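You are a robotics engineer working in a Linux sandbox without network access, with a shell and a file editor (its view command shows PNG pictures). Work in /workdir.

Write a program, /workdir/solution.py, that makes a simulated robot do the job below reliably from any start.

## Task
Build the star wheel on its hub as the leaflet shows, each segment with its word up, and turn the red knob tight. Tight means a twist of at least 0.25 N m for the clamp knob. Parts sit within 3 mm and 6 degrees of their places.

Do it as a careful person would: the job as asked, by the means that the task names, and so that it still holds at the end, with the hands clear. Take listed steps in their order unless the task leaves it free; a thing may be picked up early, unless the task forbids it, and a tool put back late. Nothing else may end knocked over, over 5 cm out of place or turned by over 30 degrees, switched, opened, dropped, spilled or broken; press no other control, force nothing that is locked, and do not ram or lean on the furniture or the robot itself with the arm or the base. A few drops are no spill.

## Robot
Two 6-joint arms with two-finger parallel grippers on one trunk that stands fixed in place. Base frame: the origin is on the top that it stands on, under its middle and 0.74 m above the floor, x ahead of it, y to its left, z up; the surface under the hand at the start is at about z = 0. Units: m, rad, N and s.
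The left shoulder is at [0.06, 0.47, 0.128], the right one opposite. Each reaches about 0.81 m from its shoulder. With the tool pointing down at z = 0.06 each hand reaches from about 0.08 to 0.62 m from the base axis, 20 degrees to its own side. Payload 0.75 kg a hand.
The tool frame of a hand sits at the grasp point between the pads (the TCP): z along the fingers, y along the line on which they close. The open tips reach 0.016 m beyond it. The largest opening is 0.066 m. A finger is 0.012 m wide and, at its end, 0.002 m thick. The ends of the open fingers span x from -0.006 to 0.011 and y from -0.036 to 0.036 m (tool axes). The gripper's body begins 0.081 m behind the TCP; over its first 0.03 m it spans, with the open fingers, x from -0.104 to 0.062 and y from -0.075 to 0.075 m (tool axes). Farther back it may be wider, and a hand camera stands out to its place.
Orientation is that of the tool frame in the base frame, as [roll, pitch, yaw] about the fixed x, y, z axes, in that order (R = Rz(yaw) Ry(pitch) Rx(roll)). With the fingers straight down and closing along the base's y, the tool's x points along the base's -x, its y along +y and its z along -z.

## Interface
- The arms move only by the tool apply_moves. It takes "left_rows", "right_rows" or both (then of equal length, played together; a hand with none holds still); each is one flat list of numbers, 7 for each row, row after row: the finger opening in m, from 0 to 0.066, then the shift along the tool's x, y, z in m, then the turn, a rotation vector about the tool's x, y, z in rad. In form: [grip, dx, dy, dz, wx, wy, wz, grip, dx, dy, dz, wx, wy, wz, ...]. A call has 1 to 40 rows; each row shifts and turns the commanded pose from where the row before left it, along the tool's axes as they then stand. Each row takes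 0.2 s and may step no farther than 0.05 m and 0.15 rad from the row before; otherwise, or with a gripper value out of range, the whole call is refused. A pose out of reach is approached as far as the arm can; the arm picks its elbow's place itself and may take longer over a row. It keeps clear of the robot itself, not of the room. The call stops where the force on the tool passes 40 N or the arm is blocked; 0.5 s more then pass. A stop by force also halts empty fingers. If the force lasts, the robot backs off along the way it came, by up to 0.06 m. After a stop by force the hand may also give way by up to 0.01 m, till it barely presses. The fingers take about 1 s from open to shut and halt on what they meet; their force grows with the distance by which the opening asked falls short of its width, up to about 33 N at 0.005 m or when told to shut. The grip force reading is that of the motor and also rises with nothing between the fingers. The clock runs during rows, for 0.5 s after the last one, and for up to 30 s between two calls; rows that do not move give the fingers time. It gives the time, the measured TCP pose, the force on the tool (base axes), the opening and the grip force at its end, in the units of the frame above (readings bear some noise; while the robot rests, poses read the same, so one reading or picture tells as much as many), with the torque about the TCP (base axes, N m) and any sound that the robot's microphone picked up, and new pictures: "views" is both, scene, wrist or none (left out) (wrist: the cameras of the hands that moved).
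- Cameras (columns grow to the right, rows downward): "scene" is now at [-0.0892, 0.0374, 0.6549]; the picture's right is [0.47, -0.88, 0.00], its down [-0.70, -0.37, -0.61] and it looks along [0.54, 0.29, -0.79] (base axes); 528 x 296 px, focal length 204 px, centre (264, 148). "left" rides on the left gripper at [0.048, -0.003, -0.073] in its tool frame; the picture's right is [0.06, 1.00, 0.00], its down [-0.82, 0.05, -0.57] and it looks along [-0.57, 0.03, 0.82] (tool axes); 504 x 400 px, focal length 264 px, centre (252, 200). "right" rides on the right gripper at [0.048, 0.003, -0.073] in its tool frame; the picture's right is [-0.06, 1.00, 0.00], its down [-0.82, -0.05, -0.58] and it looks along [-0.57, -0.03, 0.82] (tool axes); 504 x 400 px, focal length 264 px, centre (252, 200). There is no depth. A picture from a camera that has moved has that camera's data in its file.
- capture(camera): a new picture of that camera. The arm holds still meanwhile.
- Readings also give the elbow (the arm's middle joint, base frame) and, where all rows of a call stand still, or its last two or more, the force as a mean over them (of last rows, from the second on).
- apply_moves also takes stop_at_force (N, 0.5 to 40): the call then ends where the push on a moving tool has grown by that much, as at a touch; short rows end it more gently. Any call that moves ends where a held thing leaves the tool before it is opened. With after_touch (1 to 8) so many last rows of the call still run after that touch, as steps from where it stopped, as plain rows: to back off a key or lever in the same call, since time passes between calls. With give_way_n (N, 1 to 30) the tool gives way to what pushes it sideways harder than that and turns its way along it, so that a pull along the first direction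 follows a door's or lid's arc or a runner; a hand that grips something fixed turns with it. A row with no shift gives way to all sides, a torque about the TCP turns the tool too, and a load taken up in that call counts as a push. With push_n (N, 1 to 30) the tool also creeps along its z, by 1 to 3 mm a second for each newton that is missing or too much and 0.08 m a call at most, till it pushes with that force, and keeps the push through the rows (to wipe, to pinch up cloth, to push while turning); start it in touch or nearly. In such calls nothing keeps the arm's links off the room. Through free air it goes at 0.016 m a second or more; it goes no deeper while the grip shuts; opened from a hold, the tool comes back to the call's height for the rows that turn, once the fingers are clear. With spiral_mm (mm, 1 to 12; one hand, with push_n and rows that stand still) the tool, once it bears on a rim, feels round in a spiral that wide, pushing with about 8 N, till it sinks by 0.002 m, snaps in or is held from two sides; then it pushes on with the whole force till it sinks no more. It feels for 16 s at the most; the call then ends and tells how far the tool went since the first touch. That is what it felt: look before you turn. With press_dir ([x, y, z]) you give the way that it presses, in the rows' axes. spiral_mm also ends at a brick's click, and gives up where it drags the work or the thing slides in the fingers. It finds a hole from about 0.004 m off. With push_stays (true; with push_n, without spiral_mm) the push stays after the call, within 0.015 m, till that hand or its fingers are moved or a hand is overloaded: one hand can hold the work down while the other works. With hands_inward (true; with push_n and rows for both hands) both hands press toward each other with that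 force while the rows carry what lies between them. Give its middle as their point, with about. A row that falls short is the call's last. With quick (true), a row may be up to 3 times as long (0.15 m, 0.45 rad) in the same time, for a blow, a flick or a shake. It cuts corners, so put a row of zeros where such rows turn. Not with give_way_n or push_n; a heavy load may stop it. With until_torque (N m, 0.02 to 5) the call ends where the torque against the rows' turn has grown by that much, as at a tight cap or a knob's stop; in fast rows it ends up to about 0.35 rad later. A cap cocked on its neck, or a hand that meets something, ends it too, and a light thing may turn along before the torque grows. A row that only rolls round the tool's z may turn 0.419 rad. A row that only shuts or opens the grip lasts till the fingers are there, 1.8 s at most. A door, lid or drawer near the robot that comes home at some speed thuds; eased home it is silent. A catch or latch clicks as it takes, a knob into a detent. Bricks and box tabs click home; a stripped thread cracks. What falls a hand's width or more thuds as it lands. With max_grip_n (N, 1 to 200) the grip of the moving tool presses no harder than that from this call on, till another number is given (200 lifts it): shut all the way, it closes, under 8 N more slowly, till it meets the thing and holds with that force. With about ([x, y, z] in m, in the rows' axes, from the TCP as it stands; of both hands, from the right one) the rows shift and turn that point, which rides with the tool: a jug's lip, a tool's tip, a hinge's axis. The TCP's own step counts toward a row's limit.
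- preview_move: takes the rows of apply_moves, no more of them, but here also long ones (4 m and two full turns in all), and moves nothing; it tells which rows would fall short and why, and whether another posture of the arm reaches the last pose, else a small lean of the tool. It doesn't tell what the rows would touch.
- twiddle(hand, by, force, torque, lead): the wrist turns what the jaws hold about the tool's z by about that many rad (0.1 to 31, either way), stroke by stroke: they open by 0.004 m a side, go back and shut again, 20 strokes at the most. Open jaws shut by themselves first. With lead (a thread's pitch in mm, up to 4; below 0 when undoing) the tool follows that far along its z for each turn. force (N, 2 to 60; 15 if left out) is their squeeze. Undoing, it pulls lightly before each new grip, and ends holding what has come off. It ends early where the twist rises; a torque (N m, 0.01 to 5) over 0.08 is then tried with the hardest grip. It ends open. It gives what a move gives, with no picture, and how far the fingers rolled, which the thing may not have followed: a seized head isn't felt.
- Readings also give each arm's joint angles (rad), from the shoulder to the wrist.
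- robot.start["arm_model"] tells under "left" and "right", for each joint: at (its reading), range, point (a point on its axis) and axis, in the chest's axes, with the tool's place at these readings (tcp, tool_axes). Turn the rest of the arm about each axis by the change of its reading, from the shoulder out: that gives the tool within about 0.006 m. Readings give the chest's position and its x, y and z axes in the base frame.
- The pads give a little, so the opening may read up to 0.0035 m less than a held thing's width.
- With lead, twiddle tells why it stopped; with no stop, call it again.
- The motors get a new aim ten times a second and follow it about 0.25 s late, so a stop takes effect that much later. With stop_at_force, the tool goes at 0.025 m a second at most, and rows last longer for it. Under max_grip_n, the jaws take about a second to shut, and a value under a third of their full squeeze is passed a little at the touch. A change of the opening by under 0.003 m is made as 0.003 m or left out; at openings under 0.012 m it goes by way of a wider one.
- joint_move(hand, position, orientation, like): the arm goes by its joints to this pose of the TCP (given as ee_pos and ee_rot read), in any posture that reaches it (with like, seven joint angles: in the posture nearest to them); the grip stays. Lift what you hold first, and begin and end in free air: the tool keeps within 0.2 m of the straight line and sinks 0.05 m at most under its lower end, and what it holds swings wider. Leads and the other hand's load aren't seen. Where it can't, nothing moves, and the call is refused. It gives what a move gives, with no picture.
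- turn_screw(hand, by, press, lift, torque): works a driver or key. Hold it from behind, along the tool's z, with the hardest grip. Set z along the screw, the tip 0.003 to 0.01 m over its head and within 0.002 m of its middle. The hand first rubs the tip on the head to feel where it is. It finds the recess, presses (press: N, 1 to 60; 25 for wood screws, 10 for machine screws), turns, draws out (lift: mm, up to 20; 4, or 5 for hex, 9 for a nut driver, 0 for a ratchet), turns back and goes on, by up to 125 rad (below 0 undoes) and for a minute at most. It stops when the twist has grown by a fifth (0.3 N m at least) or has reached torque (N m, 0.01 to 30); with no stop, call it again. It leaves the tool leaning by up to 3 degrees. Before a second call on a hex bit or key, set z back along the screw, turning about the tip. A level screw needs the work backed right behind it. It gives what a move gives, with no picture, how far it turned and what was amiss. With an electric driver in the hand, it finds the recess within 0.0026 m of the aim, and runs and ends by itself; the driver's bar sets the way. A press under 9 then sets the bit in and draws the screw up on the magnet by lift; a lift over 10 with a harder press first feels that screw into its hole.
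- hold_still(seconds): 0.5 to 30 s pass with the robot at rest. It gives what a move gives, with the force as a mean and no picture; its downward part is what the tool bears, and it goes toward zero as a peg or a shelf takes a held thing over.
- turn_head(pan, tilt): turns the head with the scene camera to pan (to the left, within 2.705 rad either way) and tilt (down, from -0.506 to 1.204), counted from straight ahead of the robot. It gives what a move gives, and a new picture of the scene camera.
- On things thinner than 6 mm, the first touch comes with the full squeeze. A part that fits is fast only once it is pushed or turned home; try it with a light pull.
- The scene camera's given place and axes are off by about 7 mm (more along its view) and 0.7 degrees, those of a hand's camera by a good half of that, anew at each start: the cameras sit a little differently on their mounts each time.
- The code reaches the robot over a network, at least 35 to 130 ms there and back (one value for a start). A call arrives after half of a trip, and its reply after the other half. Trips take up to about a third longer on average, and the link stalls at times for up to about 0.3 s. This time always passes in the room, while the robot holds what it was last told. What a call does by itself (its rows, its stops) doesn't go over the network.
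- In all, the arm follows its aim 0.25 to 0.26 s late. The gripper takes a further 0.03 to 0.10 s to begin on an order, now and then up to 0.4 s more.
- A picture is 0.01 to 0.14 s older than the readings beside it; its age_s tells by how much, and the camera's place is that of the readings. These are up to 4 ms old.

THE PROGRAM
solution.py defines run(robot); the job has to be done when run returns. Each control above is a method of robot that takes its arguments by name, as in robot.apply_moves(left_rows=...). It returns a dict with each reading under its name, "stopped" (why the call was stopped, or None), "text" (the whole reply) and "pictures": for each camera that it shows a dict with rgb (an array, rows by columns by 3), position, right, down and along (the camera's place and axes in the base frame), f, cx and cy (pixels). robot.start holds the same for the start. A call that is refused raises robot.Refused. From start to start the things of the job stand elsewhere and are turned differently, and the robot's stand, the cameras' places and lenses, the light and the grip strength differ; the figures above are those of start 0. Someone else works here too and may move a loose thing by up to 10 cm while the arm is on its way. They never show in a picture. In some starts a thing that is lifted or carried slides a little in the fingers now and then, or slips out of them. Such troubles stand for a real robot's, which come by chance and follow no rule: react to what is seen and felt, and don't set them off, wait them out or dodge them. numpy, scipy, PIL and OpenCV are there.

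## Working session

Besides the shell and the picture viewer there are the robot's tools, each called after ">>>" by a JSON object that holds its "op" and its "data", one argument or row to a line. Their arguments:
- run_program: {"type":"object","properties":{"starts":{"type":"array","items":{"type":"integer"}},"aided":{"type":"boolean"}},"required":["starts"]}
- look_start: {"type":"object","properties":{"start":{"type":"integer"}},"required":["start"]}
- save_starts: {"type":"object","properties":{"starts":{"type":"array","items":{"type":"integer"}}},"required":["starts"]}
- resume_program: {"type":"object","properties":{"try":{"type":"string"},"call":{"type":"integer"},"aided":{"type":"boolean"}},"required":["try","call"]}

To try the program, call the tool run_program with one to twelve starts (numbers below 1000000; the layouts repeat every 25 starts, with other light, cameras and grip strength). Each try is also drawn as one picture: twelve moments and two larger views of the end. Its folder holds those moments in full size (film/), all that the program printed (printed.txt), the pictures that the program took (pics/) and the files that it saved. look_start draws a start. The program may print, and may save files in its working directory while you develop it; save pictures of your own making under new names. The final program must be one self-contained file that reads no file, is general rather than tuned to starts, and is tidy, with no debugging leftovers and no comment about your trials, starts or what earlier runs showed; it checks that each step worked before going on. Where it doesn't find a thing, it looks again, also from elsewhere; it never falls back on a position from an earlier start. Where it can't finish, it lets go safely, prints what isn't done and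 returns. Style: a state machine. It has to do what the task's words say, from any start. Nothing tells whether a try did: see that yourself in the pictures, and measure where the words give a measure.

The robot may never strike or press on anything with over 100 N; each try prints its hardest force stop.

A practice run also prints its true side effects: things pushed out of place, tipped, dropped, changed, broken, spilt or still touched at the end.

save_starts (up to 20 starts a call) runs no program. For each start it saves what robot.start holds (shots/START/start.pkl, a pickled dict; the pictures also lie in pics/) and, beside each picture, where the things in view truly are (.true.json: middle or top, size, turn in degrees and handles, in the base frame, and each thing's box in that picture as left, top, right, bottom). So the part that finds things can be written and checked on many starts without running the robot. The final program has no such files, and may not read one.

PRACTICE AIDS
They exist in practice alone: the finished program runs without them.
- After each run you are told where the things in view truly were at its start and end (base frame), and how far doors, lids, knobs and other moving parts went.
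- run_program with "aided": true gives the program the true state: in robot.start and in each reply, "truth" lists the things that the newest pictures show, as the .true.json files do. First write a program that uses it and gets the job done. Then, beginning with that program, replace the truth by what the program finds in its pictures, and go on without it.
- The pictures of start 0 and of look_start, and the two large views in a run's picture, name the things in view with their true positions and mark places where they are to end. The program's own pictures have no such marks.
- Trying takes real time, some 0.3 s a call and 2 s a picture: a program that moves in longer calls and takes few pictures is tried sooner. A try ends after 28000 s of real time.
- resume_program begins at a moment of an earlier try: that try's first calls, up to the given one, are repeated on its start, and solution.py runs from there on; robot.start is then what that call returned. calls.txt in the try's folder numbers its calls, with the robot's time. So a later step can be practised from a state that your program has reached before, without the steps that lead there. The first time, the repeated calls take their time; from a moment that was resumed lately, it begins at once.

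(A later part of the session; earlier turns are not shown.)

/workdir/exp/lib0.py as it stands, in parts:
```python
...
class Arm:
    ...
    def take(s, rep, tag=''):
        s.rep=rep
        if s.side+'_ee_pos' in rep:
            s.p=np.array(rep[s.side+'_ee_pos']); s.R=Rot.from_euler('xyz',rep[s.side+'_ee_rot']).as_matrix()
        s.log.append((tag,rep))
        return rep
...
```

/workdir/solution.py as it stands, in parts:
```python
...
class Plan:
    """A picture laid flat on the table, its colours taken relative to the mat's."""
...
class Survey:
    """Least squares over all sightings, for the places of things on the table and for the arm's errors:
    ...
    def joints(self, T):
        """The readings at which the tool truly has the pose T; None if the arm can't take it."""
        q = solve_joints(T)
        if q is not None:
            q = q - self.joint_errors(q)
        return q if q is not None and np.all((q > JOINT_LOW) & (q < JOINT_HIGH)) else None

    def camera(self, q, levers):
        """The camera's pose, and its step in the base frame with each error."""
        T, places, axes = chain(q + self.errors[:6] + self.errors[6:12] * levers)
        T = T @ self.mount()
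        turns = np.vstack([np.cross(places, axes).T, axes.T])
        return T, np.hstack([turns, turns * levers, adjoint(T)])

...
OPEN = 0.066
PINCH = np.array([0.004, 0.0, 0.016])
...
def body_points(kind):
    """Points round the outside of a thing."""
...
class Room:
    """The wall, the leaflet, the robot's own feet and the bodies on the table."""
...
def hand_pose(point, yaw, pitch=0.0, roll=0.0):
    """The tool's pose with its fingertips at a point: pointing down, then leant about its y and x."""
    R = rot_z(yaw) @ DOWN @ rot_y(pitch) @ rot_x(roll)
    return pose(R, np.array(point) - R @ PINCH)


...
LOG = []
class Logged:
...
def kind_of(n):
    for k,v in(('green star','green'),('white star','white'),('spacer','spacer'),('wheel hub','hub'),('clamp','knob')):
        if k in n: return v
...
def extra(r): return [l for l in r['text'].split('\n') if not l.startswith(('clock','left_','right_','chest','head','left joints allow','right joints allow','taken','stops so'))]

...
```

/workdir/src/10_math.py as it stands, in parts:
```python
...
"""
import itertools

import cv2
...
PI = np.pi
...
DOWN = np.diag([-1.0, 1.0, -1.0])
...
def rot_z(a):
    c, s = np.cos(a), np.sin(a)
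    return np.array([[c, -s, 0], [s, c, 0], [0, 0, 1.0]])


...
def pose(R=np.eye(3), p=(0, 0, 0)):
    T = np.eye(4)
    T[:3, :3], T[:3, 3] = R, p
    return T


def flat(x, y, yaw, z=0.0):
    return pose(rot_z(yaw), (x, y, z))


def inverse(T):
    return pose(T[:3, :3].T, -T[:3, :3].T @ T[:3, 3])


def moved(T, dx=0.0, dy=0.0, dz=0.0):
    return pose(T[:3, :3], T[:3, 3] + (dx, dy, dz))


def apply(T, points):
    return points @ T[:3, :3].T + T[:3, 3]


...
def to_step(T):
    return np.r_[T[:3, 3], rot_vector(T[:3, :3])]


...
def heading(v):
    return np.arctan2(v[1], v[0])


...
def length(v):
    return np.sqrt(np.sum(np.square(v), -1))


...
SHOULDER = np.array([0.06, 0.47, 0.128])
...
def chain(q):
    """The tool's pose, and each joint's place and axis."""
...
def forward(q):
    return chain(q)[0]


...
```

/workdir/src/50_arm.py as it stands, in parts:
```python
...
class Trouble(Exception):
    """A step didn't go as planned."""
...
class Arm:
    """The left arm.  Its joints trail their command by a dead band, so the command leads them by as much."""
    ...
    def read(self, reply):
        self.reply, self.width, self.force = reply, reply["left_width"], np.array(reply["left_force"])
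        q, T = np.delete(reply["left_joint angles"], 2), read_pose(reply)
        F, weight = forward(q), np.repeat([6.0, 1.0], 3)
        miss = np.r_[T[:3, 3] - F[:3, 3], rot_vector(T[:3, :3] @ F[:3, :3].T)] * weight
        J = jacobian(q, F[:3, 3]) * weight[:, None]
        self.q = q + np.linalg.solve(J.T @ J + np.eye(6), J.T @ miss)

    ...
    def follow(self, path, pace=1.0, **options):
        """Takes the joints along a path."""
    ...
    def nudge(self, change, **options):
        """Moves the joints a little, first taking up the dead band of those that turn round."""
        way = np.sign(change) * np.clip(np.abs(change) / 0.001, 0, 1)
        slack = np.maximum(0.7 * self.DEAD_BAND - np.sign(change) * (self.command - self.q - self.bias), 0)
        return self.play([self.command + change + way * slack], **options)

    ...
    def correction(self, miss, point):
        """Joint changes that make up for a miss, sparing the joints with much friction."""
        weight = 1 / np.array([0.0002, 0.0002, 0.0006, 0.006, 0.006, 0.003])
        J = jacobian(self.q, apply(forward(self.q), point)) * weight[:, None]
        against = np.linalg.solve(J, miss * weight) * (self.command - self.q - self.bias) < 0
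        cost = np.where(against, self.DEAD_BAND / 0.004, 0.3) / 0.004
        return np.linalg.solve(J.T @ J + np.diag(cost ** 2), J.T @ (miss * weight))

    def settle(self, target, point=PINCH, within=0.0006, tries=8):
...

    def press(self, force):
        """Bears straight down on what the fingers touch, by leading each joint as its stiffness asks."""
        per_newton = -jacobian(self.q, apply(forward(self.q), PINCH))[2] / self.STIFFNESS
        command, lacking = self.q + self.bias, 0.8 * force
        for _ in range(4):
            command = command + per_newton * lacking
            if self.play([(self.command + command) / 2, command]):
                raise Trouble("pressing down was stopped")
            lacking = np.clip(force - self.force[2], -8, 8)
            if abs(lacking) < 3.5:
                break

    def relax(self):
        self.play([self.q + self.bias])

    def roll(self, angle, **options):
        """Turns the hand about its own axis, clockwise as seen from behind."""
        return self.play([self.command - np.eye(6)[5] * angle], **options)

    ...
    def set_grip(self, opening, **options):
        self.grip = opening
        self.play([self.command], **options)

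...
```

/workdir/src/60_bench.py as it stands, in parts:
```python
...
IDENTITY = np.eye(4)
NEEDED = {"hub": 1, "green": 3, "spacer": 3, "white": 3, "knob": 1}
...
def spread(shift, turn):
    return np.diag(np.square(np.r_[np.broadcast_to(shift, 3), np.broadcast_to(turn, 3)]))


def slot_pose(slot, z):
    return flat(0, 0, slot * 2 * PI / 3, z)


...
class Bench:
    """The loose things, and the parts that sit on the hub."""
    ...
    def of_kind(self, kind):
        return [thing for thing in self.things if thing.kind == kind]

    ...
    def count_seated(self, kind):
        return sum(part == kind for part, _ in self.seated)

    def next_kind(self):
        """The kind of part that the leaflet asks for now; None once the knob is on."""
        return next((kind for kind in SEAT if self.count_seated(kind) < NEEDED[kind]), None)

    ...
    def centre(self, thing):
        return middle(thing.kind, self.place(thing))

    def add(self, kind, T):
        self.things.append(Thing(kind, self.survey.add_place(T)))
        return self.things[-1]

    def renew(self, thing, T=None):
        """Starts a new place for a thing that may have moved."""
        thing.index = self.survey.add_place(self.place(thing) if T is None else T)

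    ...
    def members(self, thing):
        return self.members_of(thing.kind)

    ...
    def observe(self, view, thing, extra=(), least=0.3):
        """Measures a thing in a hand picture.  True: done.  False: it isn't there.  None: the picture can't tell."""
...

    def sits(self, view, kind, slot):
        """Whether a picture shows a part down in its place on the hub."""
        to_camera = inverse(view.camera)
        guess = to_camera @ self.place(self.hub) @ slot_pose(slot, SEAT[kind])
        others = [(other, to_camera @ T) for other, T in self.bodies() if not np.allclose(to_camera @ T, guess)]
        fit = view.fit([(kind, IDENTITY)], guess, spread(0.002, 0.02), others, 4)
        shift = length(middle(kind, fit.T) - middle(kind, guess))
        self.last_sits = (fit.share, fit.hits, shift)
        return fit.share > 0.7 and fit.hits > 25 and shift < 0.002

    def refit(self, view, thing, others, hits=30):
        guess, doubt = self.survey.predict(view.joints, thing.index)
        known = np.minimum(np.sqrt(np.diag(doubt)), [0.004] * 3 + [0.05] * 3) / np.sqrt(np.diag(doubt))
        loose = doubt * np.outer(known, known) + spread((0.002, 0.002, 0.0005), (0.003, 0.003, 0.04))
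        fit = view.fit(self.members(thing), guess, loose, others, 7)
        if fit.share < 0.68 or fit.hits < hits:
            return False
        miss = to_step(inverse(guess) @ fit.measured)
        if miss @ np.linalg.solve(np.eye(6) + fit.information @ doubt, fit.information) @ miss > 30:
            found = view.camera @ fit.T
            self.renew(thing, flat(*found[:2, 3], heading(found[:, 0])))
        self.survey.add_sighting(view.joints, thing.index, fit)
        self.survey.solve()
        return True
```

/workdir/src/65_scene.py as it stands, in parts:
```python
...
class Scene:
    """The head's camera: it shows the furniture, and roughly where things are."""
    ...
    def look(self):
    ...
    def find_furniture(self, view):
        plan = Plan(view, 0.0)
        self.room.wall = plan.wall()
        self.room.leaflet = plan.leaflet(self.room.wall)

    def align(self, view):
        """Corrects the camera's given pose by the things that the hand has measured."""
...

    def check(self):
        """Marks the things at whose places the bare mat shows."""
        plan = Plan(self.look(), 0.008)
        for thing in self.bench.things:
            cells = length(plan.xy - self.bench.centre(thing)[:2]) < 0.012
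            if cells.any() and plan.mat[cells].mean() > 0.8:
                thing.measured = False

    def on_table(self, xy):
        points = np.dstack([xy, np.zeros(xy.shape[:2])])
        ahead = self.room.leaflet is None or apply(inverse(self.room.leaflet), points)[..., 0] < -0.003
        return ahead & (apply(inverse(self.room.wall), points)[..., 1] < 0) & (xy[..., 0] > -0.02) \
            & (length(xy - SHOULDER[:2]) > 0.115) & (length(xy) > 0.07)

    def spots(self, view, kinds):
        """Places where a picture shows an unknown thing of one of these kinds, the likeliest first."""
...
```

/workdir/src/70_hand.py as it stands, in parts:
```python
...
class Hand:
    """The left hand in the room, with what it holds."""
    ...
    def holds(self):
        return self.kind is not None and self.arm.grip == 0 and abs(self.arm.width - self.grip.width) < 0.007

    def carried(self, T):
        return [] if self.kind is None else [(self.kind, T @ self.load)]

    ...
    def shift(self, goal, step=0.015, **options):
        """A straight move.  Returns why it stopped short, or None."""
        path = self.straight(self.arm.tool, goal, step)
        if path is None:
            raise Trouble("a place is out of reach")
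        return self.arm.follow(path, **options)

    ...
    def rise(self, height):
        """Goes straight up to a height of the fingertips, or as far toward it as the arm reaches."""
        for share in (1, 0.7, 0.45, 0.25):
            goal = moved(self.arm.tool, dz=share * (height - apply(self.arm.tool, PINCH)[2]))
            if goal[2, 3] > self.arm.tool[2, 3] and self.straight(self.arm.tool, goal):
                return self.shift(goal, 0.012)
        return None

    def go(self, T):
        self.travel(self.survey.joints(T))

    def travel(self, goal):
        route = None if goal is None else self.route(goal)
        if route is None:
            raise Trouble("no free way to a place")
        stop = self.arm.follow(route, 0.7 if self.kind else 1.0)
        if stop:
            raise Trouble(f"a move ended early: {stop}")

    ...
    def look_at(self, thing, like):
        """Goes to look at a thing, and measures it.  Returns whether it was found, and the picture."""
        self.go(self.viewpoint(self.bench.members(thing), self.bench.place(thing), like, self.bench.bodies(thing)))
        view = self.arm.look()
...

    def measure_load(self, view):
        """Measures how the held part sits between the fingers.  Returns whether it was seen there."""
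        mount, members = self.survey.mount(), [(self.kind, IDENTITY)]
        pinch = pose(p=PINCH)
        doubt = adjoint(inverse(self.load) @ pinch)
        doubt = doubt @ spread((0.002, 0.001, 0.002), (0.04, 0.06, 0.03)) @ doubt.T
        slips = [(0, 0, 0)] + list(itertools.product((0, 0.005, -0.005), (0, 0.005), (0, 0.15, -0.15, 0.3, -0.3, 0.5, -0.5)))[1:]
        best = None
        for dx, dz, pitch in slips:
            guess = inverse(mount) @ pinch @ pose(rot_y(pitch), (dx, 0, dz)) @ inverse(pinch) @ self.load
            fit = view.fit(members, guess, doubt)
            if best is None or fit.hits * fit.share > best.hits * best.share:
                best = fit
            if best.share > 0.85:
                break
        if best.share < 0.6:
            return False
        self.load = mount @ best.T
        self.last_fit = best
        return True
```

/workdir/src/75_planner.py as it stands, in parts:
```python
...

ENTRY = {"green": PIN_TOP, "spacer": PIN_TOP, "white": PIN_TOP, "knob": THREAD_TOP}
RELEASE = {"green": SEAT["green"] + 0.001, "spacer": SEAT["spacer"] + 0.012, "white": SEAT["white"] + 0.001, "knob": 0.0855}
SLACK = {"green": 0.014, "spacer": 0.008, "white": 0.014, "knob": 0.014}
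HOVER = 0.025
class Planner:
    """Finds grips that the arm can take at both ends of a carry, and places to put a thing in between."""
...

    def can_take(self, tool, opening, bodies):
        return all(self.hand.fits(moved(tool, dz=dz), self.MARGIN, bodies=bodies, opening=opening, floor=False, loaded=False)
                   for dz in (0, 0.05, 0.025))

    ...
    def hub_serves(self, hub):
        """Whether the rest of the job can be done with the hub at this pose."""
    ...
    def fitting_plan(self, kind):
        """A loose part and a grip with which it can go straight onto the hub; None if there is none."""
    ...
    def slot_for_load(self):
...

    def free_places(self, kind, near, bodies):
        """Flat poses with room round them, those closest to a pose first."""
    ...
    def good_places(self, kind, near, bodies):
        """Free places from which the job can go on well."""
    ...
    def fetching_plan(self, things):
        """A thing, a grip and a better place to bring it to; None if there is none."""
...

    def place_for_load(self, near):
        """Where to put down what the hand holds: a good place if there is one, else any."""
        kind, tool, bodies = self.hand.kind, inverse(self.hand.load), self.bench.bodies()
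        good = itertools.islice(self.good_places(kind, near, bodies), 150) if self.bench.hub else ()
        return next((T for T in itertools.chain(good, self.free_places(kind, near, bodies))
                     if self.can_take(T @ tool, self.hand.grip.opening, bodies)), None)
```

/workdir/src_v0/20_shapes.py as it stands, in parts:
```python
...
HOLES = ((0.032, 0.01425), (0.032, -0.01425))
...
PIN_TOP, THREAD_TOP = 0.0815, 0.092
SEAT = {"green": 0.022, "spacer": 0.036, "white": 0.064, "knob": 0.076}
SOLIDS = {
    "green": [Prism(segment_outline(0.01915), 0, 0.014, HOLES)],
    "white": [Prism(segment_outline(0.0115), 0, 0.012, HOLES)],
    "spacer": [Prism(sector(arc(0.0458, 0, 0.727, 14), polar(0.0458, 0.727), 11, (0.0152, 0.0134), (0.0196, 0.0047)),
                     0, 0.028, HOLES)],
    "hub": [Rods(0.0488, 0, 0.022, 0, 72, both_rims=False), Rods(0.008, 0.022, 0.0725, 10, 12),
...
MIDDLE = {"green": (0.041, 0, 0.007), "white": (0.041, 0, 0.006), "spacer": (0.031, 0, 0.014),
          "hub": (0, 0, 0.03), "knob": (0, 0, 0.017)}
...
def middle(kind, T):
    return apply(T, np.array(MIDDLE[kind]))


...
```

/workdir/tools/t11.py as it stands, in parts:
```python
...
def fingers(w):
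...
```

```bash
cd /workdir && cp -r src src_v1 && python3 - <<'E'
import re
def sub(f,a,b):
    s=open(f).read();assert s.count(a)==1,(f,a,s.count(a));open(f,'w').write(s.replace(a,b))
sub('src/10_math.py','import itertools\n','import enum\nimport itertools\n')
sub('src/20_shapes.py','SOLIDS = {','ENTRY = {"green": PIN_TOP, "spacer": PIN_TOP, "white": PIN_TOP, "knob": THREAD_TOP}\nSOLIDS = {')
sub('src/75_planner.py','ENTRY = {"green": PIN_TOP, "spacer": PIN_TOP, "white": PIN_TOP, "knob": THREAD_TOP}\n','')
s=open('src/60_bench.py').read()
a=s.index('    def sits(');b=s.index('    def refit(')
s=s[:a]+'''    def height_on_hub(self, view, kind, slots):
        """How high a picture shows a part on the hub's pins or thread, and its slot; None if it shows none."""
        hub = inverse(view.camera) @ self.place(self.hub)
        others = [(part, hub @ T) for part, T in self.members(self.hub)]
        best = (0, None)
        for z, slot in itertools.product(np.arange(SEAT[kind], ENTRY[kind] + 0.002, 0.003), slots):
            guess = hub @ slot_pose(slot, z)
            fit = view.fit([(kind, IDENTITY)], guess, spread((0.0008, 0.0008, 0.002), 0.02), others, 4)
            found = middle(kind, inverse(hub) @ fit.T)
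            if fit.share > max(best[0], 0.68) and fit.hits > 25 and length((found - middle(kind, slot_pose(slot, z)))[:2]) < 0.002:
                best = (fit.share + 0.05, (found[2] - MIDDLE[kind][2], slot))
        return best[1]

'''+s[b:]
s=s.replace('''    def next_kind(self):''','''    def count_missing(self, kind):
        return NEEDED[kind] - self.count_seated(kind) - len(self.of_kind(kind))

    def next_kind(self):''')
s=s.replace('''    def renew(self, thing, T=None):''','''    def add_spot(self, kind, xy):
        self.add(kind, flat(*(xy - MIDDLE[kind][:2]), 0))

    def is_double(self, thing):
        return any(other is not thing and other.measured and length(self.centre(other) - self.centre(thing)) < 0.015
                   for other in self.things)

    def renew(self, thing, T=None):''')
open('src/60_bench.py','w').write(s.rstrip('\n')+'\n')
s=open('src/65_scene.py').read()
a=s.index('    def check(');b=s.index('    def on_table(')
s=s[:a]+'''    def vanished(self):
        """The things at whose places the bare mat shows."""
        plan = Plan(self.look(), 0.008)
        cells = [length(plan.xy - self.bench.centre(thing)[:2]) < 0.012 for thing in self.bench.things]
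        return [thing for thing, near in zip(self.bench.things, cells) if plan.mat[near].sum() > 0.8 * near.sum()]

'''+s[b:]
open('src/65_scene.py','w').write(s)
sub('src/70_hand.py','        self.last_fit = best\n','')
E
cat > src/80_job.py <<'E'


# ---------------------------------------------------------------- the job

State = enum.Enum("State", "PREPARE CHOOSE SEARCH INSPECT CALIBRATE PICK PARK INSERT VERIFY SCREW TIGHTEN "
                           "FINISH RECOVER GIVE_UP DONE")
REST = np.array([0.0, -0.55, 1.45, 0.0, 1.9, 0.0])
SAFE_HEIGHT = 0.125
THREAD_PITCH, TIGHT, ENOUGH, HOLD_DOWN = 0.0015, 0.4, 0.32, 25.0
NAMES = {"hub": "hub", "green": "green segment", "spacer": "spacer", "white": "white segment", "knob": "knob"}


class Job:
    """The state machine.  Each state has a method of its name, which returns the next state."""
    MOST_STEPS, MOST_TROUBLES, MOST_SEARCHES = 300, 25, 8

    def __init__(self, robot):
        self.robot, self.survey, self.room = robot, Survey(), Room()
        self.arm, self.bench = Arm(robot, self.survey), Bench(self.survey)
        self.scene, self.hand = Scene(self.arm, self.bench, self.room), Hand(self.arm, self.bench, self.room)
        self.planner = Planner(self.hand)
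        self.views = self.searches = self.troubles = 0
        self.calibrated = self.tight = False
        self.empty_spots, self.free_twists = [], []
        self.plan = self.next_place = self.released = self.knob = None

    def run(self):
        state = State.PREPARE
        for step in itertools.count():
            if state is State.DONE:
                return
            if step > self.MOST_STEPS or self.troubles > self.MOST_TROUBLES:
                state = State.GIVE_UP
            try:
                state = getattr(self, state.name.lower())()
            except (Trouble, self.robot.Refused) as trouble:
                print(f"{state.name}: {trouble}")
                self.troubles += 1
                state = State.RECOVER

    def prepare(self):
        """Takes both arms out of the scene camera's way and finds the furniture."""
        if self.robot.start["right_ee_pos"][1] > -0.35:
            self.robot.joint_move(hand="right", position=[0.3, -0.47, 0.25], orientation=[PI, 0.0, PI])
        self.robot.turn_head(pan=0.5, tilt=0.92)
        self.scene.find_furniture(self.scene.look())
        self.hand.travel(REST)
        self.scene.find_furniture(self.scene.look())
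        return State.CHOOSE

    def choose(self):
        bench, planner = self.bench, self.planner
        kind = bench.next_kind()
        if self.room.wall is None:
            return State.PREPARE
        if any(not thing.measured for thing in bench.things):
            return State.INSPECT
        if not self.missing():
            self.searches = 0
        elif self.searches < self.MOST_SEARCHES:
            return State.SEARCH
        if self.hand.kind:
            fits = self.hand.kind == kind and self.next_place is None and bench.hub and planner.slot_for_load() is not None
            return State.INSERT if fits else State.PARK
        if bench.hub is None:
            return State.GIVE_UP
        if not self.calibrated:
            return State.CALIBRATE
        if self.released:
            return State.VERIFY
        if kind is None:
            return State.FINISH if self.tight else State.SCREW
        self.plan = planner.next_move(kind)
        return State.PICK if self.plan else State.GIVE_UP

    # ------------------------------------------------------------ finding things

    def missing(self):
        lacking = {kind: self.bench.count_missing(kind) - (kind == self.hand.kind) for kind in NEEDED}
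        if self.released:
            lacking[self.released[0]] -= 1
        return {kind: count for kind, count in lacking.items() if count > 0}

    def search(self):
        """Looks for missing things: by the scene camera, and by turns from above with the hand camera."""
        self.searches += 1
        if self.searches % 4 == 0:
            self.empty_spots.clear()
        self.hand.rise(SAFE_HEIGHT)
        self.hand.travel(REST)
        if not self.note_spots(self.scene.look()):
            for waist in (0.1, 0.55, 1.0, 1.4):
                self.hand.travel(np.array([waist, -0.45 + 0.25 * (self.searches % 2), 1.55, 0.0, 2.0, 0.0]))
                if self.note_spots(self.arm.look()):
                    break
        return State.CHOOSE

    def note_spots(self, view):
        known = len(self.bench.things)
        kinds = ["hub"] if self.bench.seated and "hub" in self.missing() else list(self.missing())
        for kind, xy in self.scene.spots(view, kinds):
            if kind in self.missing() and not any(kind == k and length(xy - spot) < 0.025 for k, spot in self.empty_spots):
                self.bench.add_spot(kind, xy)
        return len(self.bench.things) > known

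    def study(self, thing):
        """Measures a thing and those round it, each time from another side, which also calibrates the arm."""
        self.views += 1
        yaw = heading(self.bench.centre(thing) - SHOULDER) + (-1.3, 0, 1.3)[self.views % 3]
        found, view = self.hand.look_at(thing, hand_pose((0, 0, 0), yaw, 0.25 * (self.views % 2)))
        for other in self.bench.things:
            if other is not thing:
                self.bench.observe(view, other, self.hand.carried(self.arm.tool))
        return found

    def inspect(self):
        """Measures a thing that is known only roughly, or forgets it if it isn't there."""
        bench = self.bench
        thing = min((thing for thing in bench.things if not thing.measured),
                    key=lambda thing: (thing.kind != "green", -bench.centre(thing)[1]))
        spot = (thing.kind, bench.centre(thing)[:2])
        try:
            self.study(thing) or self.study(thing)
        finally:
            if not thing.measured or bench.is_double(thing):
                bench.things.remove(thing)
                self.empty_spots.append(spot)
        return State.CHOOSE

    def calibrate(self):
        """Looks at the hub from more sides, till the hand camera's seat is known well."""
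        for count in range(8):
            if count >= 3 and np.diag(self.survey.covariance)[12:15].max() < 0.0008 ** 2:
                break
            if self.study(self.bench.hub) is False:
                return self.lose(self.bench.hub)
        self.hand.travel(REST)
        self.scene.align(self.scene.look())
        self.calibrated = True
        return State.CHOOSE

    def lose(self, *things):
        for thing in things:
            print(f"The {NAMES[thing.kind]} is no longer where it was.")
            self.bench.things.remove(thing)
        self.hand.rise(SAFE_HEIGHT)
        return State.CHOOSE

    # ------------------------------------------------------------ carrying things

    def pick(self):
        (thing, grip, self.next_place), arm, bench, hand = self.plan, self.arm, self.bench, self.hand
        thing.failed.append(grip)
        arm.grip = grip.opening
        if hand.look_at(thing, bench.place(thing) @ grip.tool)[0] is False:
            return self.lose(thing)
        vanished = self.scene.vanished()
        if vanished:
            return self.lose(*vanished)
        tool = bench.place(thing) @ grip.tool
        if not self.planner.can_take(tool, grip.opening, bench.bodies(thing), 0.002):
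            return State.CHOOSE
        above = max(solid.z1 for solid in SOLIDS[thing.kind]) - apply(grip.tool, PINCH)[2]
        hand.go(moved(tool, dz=above + 0.03))
        hand.shift(moved(tool, dz=above + 0.006), 0.008)
        if bench.observe(arm.look(), thing, least=0.1) is False:
            return self.lose(thing)
        if length((bench.place(thing) @ grip.tool - tool)[:3, 3]) > 0.005:
            hand.rise(SAFE_HEIGHT)
            return State.CHOOSE
        tool = bench.place(thing) @ grip.tool
        arm.settle(moved(tool, dz=above + 0.004), within=0.001)
        if hand.shift(tool, 0.004, stop_at_force=15):
            raise Trouble("the fingers met something on their way down")
        arm.settle(tool, within=0.0012, tries=3)
        hand.take(thing.kind, grip)
        bench.things.remove(thing)
        if hand.shift(moved(arm.tool, dz=0.05), 0.01):
            raise Trouble("lifting was stopped")
        hand.check_load(arm.look())
        return State.CHOOSE

    def park(self):
        """Puts down what the hand holds, where it can be taken better."""
        hand, kind = self.hand, self.hand.kind
        held = self.arm.tool @ hand.load
        near = flat(*held[:2, 3], heading(held[:, 0])) if self.next_place is None else self.next_place
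        place, tool = self.planner.place_for_load(near)
        hand.go(moved(tool, dz=0.04))
        hand.check_load(self.arm.look())
        tool = moved(tool, *(middle(kind, place) - middle(kind, tool @ hand.load)))
        hand.shift(moved(tool, dz=0.006), 0.008, stop_at_force=12)
        hand.shift(tool, 0.003, stop_at_force=8)
        hand.release(hand.grip.opening)
        self.next_place = None
        self.bench.add(kind, place).measured = True
        hand.shift(moved(self.arm.tool, dz=0.05), 0.01)
        return State.CHOOSE

    # ------------------------------------------------------------ putting parts on the hub

    def insert(self):
        bench, hand, kind = self.bench, self.hand, self.hand.kind
        fitting = Fitting(hand, self.planner.slot_for_load())
        found, view = hand.look_at(bench.hub, fitting.tool(0.1))
        hand.check_load(view)
        if found is False:
            return self.lose(bench.hub)
        fitting.slot = self.planner.slot_for_load()
        if fitting.slot is None:
            return State.PARK
        hand.go(fitting.tool(ENTRY[kind] + HOVER))
        for offset in Fitting.OFFSETS:
            hand.shift(fitting.tool(ENTRY[kind] + 0.006), 0.008)
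            view = self.arm.look()
            hand.check_load(view)
            if bench.observe(view, bench.hub, hand.carried(self.arm.tool), least=0.1) is False:
                return self.lose(bench.hub)
            if not fitting.is_near():
                hand.rise(SAFE_HEIGHT)
                return State.CHOOSE
            self.released = (kind, fitting.slot)
            if fitting.enter(offset):
                fitting.slide_down()
                hand.release(min(OPEN, self.arm.width + SLACK[kind]))
                hand.rise(SAFE_HEIGHT)
                return State.VERIFY
        self.next_place = flat(*(self.arm.tool @ hand.load)[:2, 3], 0)
        raise Trouble(f"the {NAMES[kind]} doesn't go onto the hub")

    def verify(self):
        """Checks that the part that was let go sits in its place, and presses it down if it hangs on the pins."""
        bench, (kind, slot) = self.bench, self.released
        self.arm.grip = OPEN
        bench.renew(bench.hub)
        for turn in (0, 0.8, -0.8):
            bench.seated.append(self.released)
            try:
                found, view = self.hand.look_at(bench.hub, pose(rot_z(turn)) @ self.arm.tool)
            finally:
                bench.seated.pop()
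            if not (found or bench.observe(view, bench.hub)):
                continue
            seen = bench.height_on_hub(view, kind, KNOB_TURNS if kind == "knob" else [slot])
            print("    seen", seen)
            if seen and (kind == "knob" or seen[0] < SEAT[kind] + 0.002):
                bench.seated.append(self.released)
                self.released = None
                return State.CHOOSE
            if seen:
                self.troubles += 1
                Fitting(self.hand, slot).press_home(kind, seen[0])
                return State.CHOOSE
        if found is False and self.scene.vanished():
            return self.lose(*self.scene.vanished())
        print(f"The {NAMES[kind]} isn't on the hub.")
        self.released = None
        return State.CHOOSE

    # ------------------------------------------------------------ the knob

    def measure_knob(self):
        """The knob's height and slot on the thread; None if the hub or the knob isn't seen."""
        for turn in (0, 0.8, -0.8):
            yaw = heading(self.bench.centre(self.bench.hub) - SHOULDER) + turn
            self.bench.renew(self.bench.hub)
            found, view = self.hand.look_at(self.bench.hub, hand_pose((0, 0, 0), yaw))
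            seen = found and self.bench.height_on_hub(view, "knob", KNOB_TURNS)
            print("    knob", found, seen)
            if seen:
                return seen
        if not found:
            self.lose(self.bench.hub)
        else:
            self.bench.seated.pop()
        return None

    def screw(self):
        """Turns the knob down its thread, stroke by stroke, till the twist rises."""
        seen = self.measure_knob()
        if seen is None:
            return State.CHOOSE
        self.knob = KnobTurner(self.hand, *seen)
        self.knob.approach()
        for _ in range(int((seen[0] - SEAT["knob"]) / THREAD_PITCH * 1.5) + 3):
            self.knob.grasp()
            stopped = self.knob.stroke()
            twist = None if stopped else self.arm.twist()
            print("    stroke", self.knob.height, stopped, twist, self.arm.force)
            if stopped or twist > self.friction() + 0.2:
                return State.TIGHTEN
            self.free_twists.append(twist)
        raise Trouble("the knob doesn't get tight")

    def friction(self):
        """What the wrist's own friction adds to the twist."""
        return float(np.clip(np.median(self.free_twists), 0, 0.2)) if self.free_twists else 0.08

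    def tighten(self):
        """Bears down, so that the hub stays put on the mat, and turns on in small steps."""
        self.knob.grasp()
        twists = []
        for _ in range(30):
            self.arm.roll(0.04)
            twists.append(self.arm.twist() - self.friction())
            if twists[-1] > TIGHT or (len(twists) > 5 and min(twists[-5:]) > ENOUGH):
                self.tight = True
                break
        print("    twists", np.round(twists, 2))
        self.knob.let_go()
        self.hand.rise(SAFE_HEIGHT + 0.01)
        self.troubles += not self.tight
        return State.CHOOSE

    def finish(self):
        """Checks that the knob is down on the wheel, and takes the hand away."""
        seen = self.measure_knob()
        if seen is None:
            return State.CHOOSE
        if seen[0] > SEAT["knob"] + 0.002:
            self.tight = False
            raise Trouble("the knob isn't down on the wheel")
        self.hand.travel(REST)
        print("The star wheel is built and its knob is tight.")
        return State.DONE

    # ------------------------------------------------------------ when things go wrong

    def recover(self):
        """Finds out whether the hand still holds its part, and takes it up into the open."""
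        arm, hand = self.arm, self.hand
        if "out of reach" in arm.reply["text"]:
            self.room.guard = min(self.room.guard + 0.005, 0.02)
        arm.read(self.robot.hold_still(seconds=1.0))
        arm.relax()
        if hand.holds():
            self.released = None
        elif arm.grip == 0:
            self.next_place = None
            hand.release(min(OPEN, max(arm.width + 0.01, 0.03)))
        hand.rise(SAFE_HEIGHT)
        return State.CHOOSE

    def give_up(self):
        """Puts down what is held, takes the hand away and tells what isn't done."""
        steps = [self.park] * self.hand.holds() + [self.hand.put_down_here, lambda: self.hand.rise(SAFE_HEIGHT),
                                                   lambda: self.hand.travel(REST)]
        for step in steps if self.room.wall is not None else ():
            try:
                step()
            except (Trouble, self.robot.Refused) as trouble:
                print(f"GIVE_UP: {trouble}")
        for kind in SEAT:
            if self.bench.count_seated(kind) < NEEDED[kind]:
                print(f"Not done: {NEEDED[kind] - self.bench.count_seated(kind)} x {NAMES[kind]} not on the hub.")
        if not self.tight:
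            print("Not done: the knob isn't tight.")
        return State.DONE


def run(robot):
    Job(robot).run()
E
cat > src/78_fitting.py <<'E'


# ---------------------------------------------------------------- work on the hub

KNOB_TURNS = np.arange(6) / 12


class Fitting:
    """Puts the held part onto the hub's pins or thread."""
    OFFSETS = 0.0014 * np.array([(0, 0), (0, 0), (1, 0), (-1, 0), (0, 1), (0, -1)])
    PRESS_AT = {"green": 0.056, "spacer": 0.034, "white": 0.04}

    def __init__(self, hand, slot):
        self.hand, self.arm, self.bench, self.kind, self.slot = hand, hand.arm, hand.bench, hand.kind, slot

    def part(self, z):
        return self.bench.place(self.bench.hub) @ slot_pose(self.slot, z)

    def tool(self, z, offset=(0, 0)):
        return self.part(z) @ flat(*offset, 0) @ inverse(self.hand.load)

    def point(self):
        """The middle of the part's holes at its underside, in the tool's frame."""
        return apply(self.hand.load, np.array([0.0 if self.kind == "knob" else HOLES[0][0], 0, 0]))

    def height(self):
        return apply(self.arm.tool, self.point())[2]

    def is_near(self):
        miss = self.arm.miss(self.tool(ENTRY[self.kind] + 0.006), self.point())
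        return length(miss[:3]) < 0.012 and length(miss[3:]) < 0.15

    def enter(self, offset):
        """Lowers the holes over the pins in small steps.  Returns whether they went on."""
        arm, point, entry = self.arm, self.point(), ENTRY[self.kind]
        arm.settle(self.tool(entry + 0.003, offset), point)
        for _ in range(25):
            if arm.nudge(arm.correction(arm.miss(self.tool(self.height() - 0.0013, offset), point), point)):
                raise Trouble("lowering the part was stopped")
            if self.height() < max(entry - 0.009, RELEASE[self.kind]) or arm.force[2] > 8:
                break
        print("    enter", round(self.height(), 4), arm.force)
        self.hand.check_load(arm.look())
        print("    then", round(self.height(), 4))
        return self.height() < entry - 0.0045

    def slide_down(self):
        goal, jams = RELEASE[self.kind], 0
        while self.height() > goal + 0.002 and jams < 3:
            start = self.height()
            if self.hand.shift(self.tool(max(goal, start - 0.018)), 0.004, stop_at_force=14) or self.height() > start - 0.001:
                jams += 1
                print("    jam", self.height(), self.arm.force)
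                self.hand.check_load(self.arm.look())
                self.arm.settle(self.tool(self.height() + 0.001), self.point(), tries=3)

    def press_home(self, kind, z):
        """Pushes a part that hangs on the pins at the height z down with the shut fingers."""
        hand, thickness = self.hand, SOLIDS[kind][0].z1
        spot = apply(self.part(thickness), np.array([self.PRESS_AT[kind], 0, 0]))
        tools = (hand_pose(spot, heading(self.part(0)[:, 0]) + turn) for turn in (0, PI, PI / 2, -PI / 2))
        tool = next((T for T in tools if all(hand.fits(moved(T, dz=dz), 0.0, bodies=[], opening=0.002) for dz in (SEAT[kind], 0.11))), None)
        if tool is None:
            raise Trouble("the part can't be pressed down")
        self.arm.grip = 0.0
        hand.go(moved(tool, dz=max(z + 0.02, 0.11)))
        hand.shift(moved(tool, dz=z + 0.004), 0.008, stop_at_force=12)
        hand.shift(moved(tool, dz=SEAT[kind] - 0.002), 0.004, stop_at_force=15)
        hand.rise(0.125)


class KnobTurner:
    """Turns the knob by rolling the wrist, and bears down meanwhile so that the hub doesn't turn along."""
    OPENING, TIP_HEIGHT, LOBE, AXIS = 0.052, 0.0071, PI / 3, np.array([0, 0, PINCH[2]])

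    def __init__(self, hand, height, slot):
        self.hand, self.arm, self.height = hand, hand.arm, height
        hub = hand.bench.place(hand.bench.hub)
        self.xy, self.yaw = hub[:2, 3], heading((hub @ slot_pose(slot, 0))[:, 0]) + self.LOBE / 2

    def start_pose(self):
        """The tool's pose on the knob's flats that leaves the longest stroke."""
        tools = [pose(rot_z(self.yaw + k * self.LOBE) @ DOWN, (*self.xy, self.height + self.TIP_HEIGHT + PINCH[2])) for k in range(6)]
        rolls = [(self.hand.survey.joints(T), T) for T in tools]
        rolls = [(q[5], T) for q, T in rolls if q is not None and q[5] < 2.8]
        if not rolls:
            raise Trouble("the knob is out of reach")
        return max(rolls, key=lambda roll: roll[0])[1]

    def approach(self):
        self.arm.grip = self.OPENING
        self.hand.go(moved(self.start_pose(), dz=0.05))
        self.arm.settle(moved(self.start_pose(), dz=0.035), self.AXIS, within=0.001)
        if self.hand.shift(moved(self.start_pose(), dz=0.004), 0.006, stop_at_force=15):
            raise Trouble("the fingers met the knob on their way down")

    def let_go(self):
        if self.arm.grip == 0:
            self.arm.relax()
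            self.yaw = heading(self.arm.tool[:, 0])
            self.arm.set_grip(self.OPENING)

    def grasp(self):
        arm = self.arm
        self.let_go()
        tool = self.start_pose()
        path = [self.hand.survey.joints(moved(T, dz=0.004)) for T in (arm.tool, tool)]
        if any(q is None for q in path) or arm.follow(path):
            raise Trouble("the hand can't turn back")
        arm.settle(tool, self.AXIS, within=0.0008)
        arm.set_grip(0.0)
        if not 0.033 < arm.width < 0.045:
            raise Trouble("the fingers didn't find the knob")
        arm.press(HOLD_DOWN, self.AXIS)

    def stroke(self):
        """Returns whether the twist stopped it."""
        start = self.arm.q[5]
        stop = self.arm.roll(start + 2.8, until_torque=0.25)
        self.height = max(SEAT["knob"], self.height - THREAD_PITCH * (start - self.arm.q[5]) / (2 * PI))
        if stop and "torque" not in stop:
            raise Trouble(f"turning the knob was stopped: {stop}")
        return bool(stop)
E
python3 - <<'E'
def sub(f,a,b):
    s=open(f).read();assert s.count(a)==1,(f,a,s.count(a));open(f,'w').write(s.replace(a,b))
sub('src/80_job.py','THREAD_PITCH, TIGHT, ENOUGH, HOLD_DOWN = 0.0015, 0.4, 0.32, 25.0','TIGHT, ENOUGH = 0.4, 0.32')
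sub('src/78_fitting.py','KNOB_TURNS = np.arange(6) / 12\n','KNOB_TURNS = np.arange(6) / 12\nTHREAD_PITCH, HOLD_DOWN = 0.0015, 25.0\n')
sub('src/50_arm.py','def press(self, force):','def press(self, force, point):')
sub('src/50_arm.py','apply(forward(self.q), PINCH))[2] / self.STIFFNESS','apply(forward(self.q), point))[2] / self.STIFFNESS')
sub('src/70_hand.py','''    def carried(self, T):''','''    def take(self, kind, grip):
        self.arm.set_grip(0.0)
        if abs(self.arm.width - grip.width) > 0.005:
            raise Trouble("the fingers didn't close on the part")
        self.kind, self.grip, self.load = kind, grip, inverse(grip.tool)

    def release(self, opening):
        self.kind = None
        self.arm.set_grip(opening)

    def put_down_here(self):
        """Lowers what the hand still holds till it touches, and lets go."""
        if self.holds():
            lowest = apply(self.arm.tool @ self.load, body_points(self.kind))[:, 2].min()
            self.shift(moved(self.arm.tool, dz=-lowest), 0.004, stop_at_force=10)
        self.release(min(OPEN, self.arm.width + 0.012))

    def check_load(self, view):
        if not self.holds():
            raise Trouble("the part is no longer in the hand")
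        if self.kind != "hub" and not self.measure_load(view):
            print("    load not seen")

    def carried(self, T):''')
sub('src/75_planner.py','def can_take(self, tool, opening, bodies):\n        return all(self.hand.fits(moved(tool, dz=dz), self.MARGIN,','def can_take(self, tool, opening, bodies, margin=MARGIN):\n        return all(self.hand.fits(moved(tool, dz=dz), margin,')
s=open('src/75_planner.py').read()
a=s.index('    def place_for_load(')
s=s[:a]+'''    def next_move(self, kind):
        """The thing to take next, its grip, and where to put it down if it can't go onto the hub yet."""
        hub = self.bench.hub
        if not self.hub_serves(self.bench.place(hub)):
            plan = self.fetching_plan([hub])
            if plan:
                return plan
        plan = self.fitting_plan(kind)
        return (*plan, None) if plan else self.fetching_plan(self.bench.of_kind(kind))

    def place_for_load(self, near):
        """Where to put down what the hand holds, and the tool's pose there: a good place if there is one, else any."""
        kind, grip, bodies = self.hand.kind, self.hand.grip, self.bench.bodies()
        good = itertools.islice(self.good_places(kind, near, bodies), 150) if self.bench.hub else ()
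        for T in itertools.chain(good, self.free_places(kind, near, bodies)):
            for tool in (T @ inverse(self.hand.load), T @ grip.tool):
                if self.can_take(tool, grip.opening, bodies):
                    return T, tool
        raise Trouble("no place to put the part down")
'''
open('src/75_planner.py','w').write(s)
E
cat > src/96_dev.py <<'E'
def latest_truth():
    out={}
    for n,kw,r in LOG[::-1]:
        if r.get('truth'): return [(kind_of(t['name']),t['centre'],t['yaw'],t['tilt']) for t in r['truth'] if kind_of(t['name'])]
    return []
def trace(job):
    for st in State:
        name=st.name.lower()
        if hasattr(job,name):
            def g(f=getattr(job,name),st=st):
                t0=time.process_time();n0=len(LOG)
                try:
                    r=f();return r
                finally:
                    if st is not State.CHOOSE or time.process_time()-t0>1.5:
                        x=''
                        if st is State.PICK: x=f'{job.plan[0].kind} cost {job.plan[1].cost:.2f} fetch {job.plan[2] is not None} w {job.arm.width} slide {None if job.hand.kind is None else (to_step(job.hand.grip.tool@job.hand.load)*1000).round(0)}'
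                        if st in (State.INSPECT,State.SEARCH): x=' '.join(t.kind[0].upper() if t.measured else t.kind[0] for t in job.bench.things)
                        if st is State.CALIBRATE: x=f'{(np.sqrt(np.diag(job.survey.covariance)[12:15])*1000).round(1)} {(job.survey.errors*1000).round(0)} doubt {job.room.doubt}'
                        print(f"[{n0}] t={job.arm.reply['clock']:.0f} cpu={time.process_time()-t0:.1f} {st.name} {x}")
            setattr(job,name,g)
def slim(r):
    return {k:v for k,v in r.items()}
def run(robot):
    robot=Logged(robot);job=Job(robot);trace(job)
    try: job.run()
    finally:
        for i,(n,kw,r) in enumerate(LOG):
            e=[l for l in extra(r) if l and n!='start' and 'torque grew' not in l]
            if e: print('  note',i,n,e)
        pickle.dump(LOG,open('log.pkl','wb'))
        pickle.dump((job.survey.errors,job.survey.places,job.bench.seated),open('state.pkl','wb'))
E
cat > mk.sh <<'E'
#!/bin/sh
cd /workdir
if [ "$1" = final ]; then cat src/[1-8]*.py > solution.py; else cat src/[1-9]*.py > solution.py; fi
python3 -m py_compile solution.py && wc -l solution.py
E
chmod +x mk.sh; ./mk.sh; df -h /workdir | tail -1; du -sh runs
```

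```text
1877 solution.py
/dev/vda        252G  1.8G   80G   3% /
306M	runs
```

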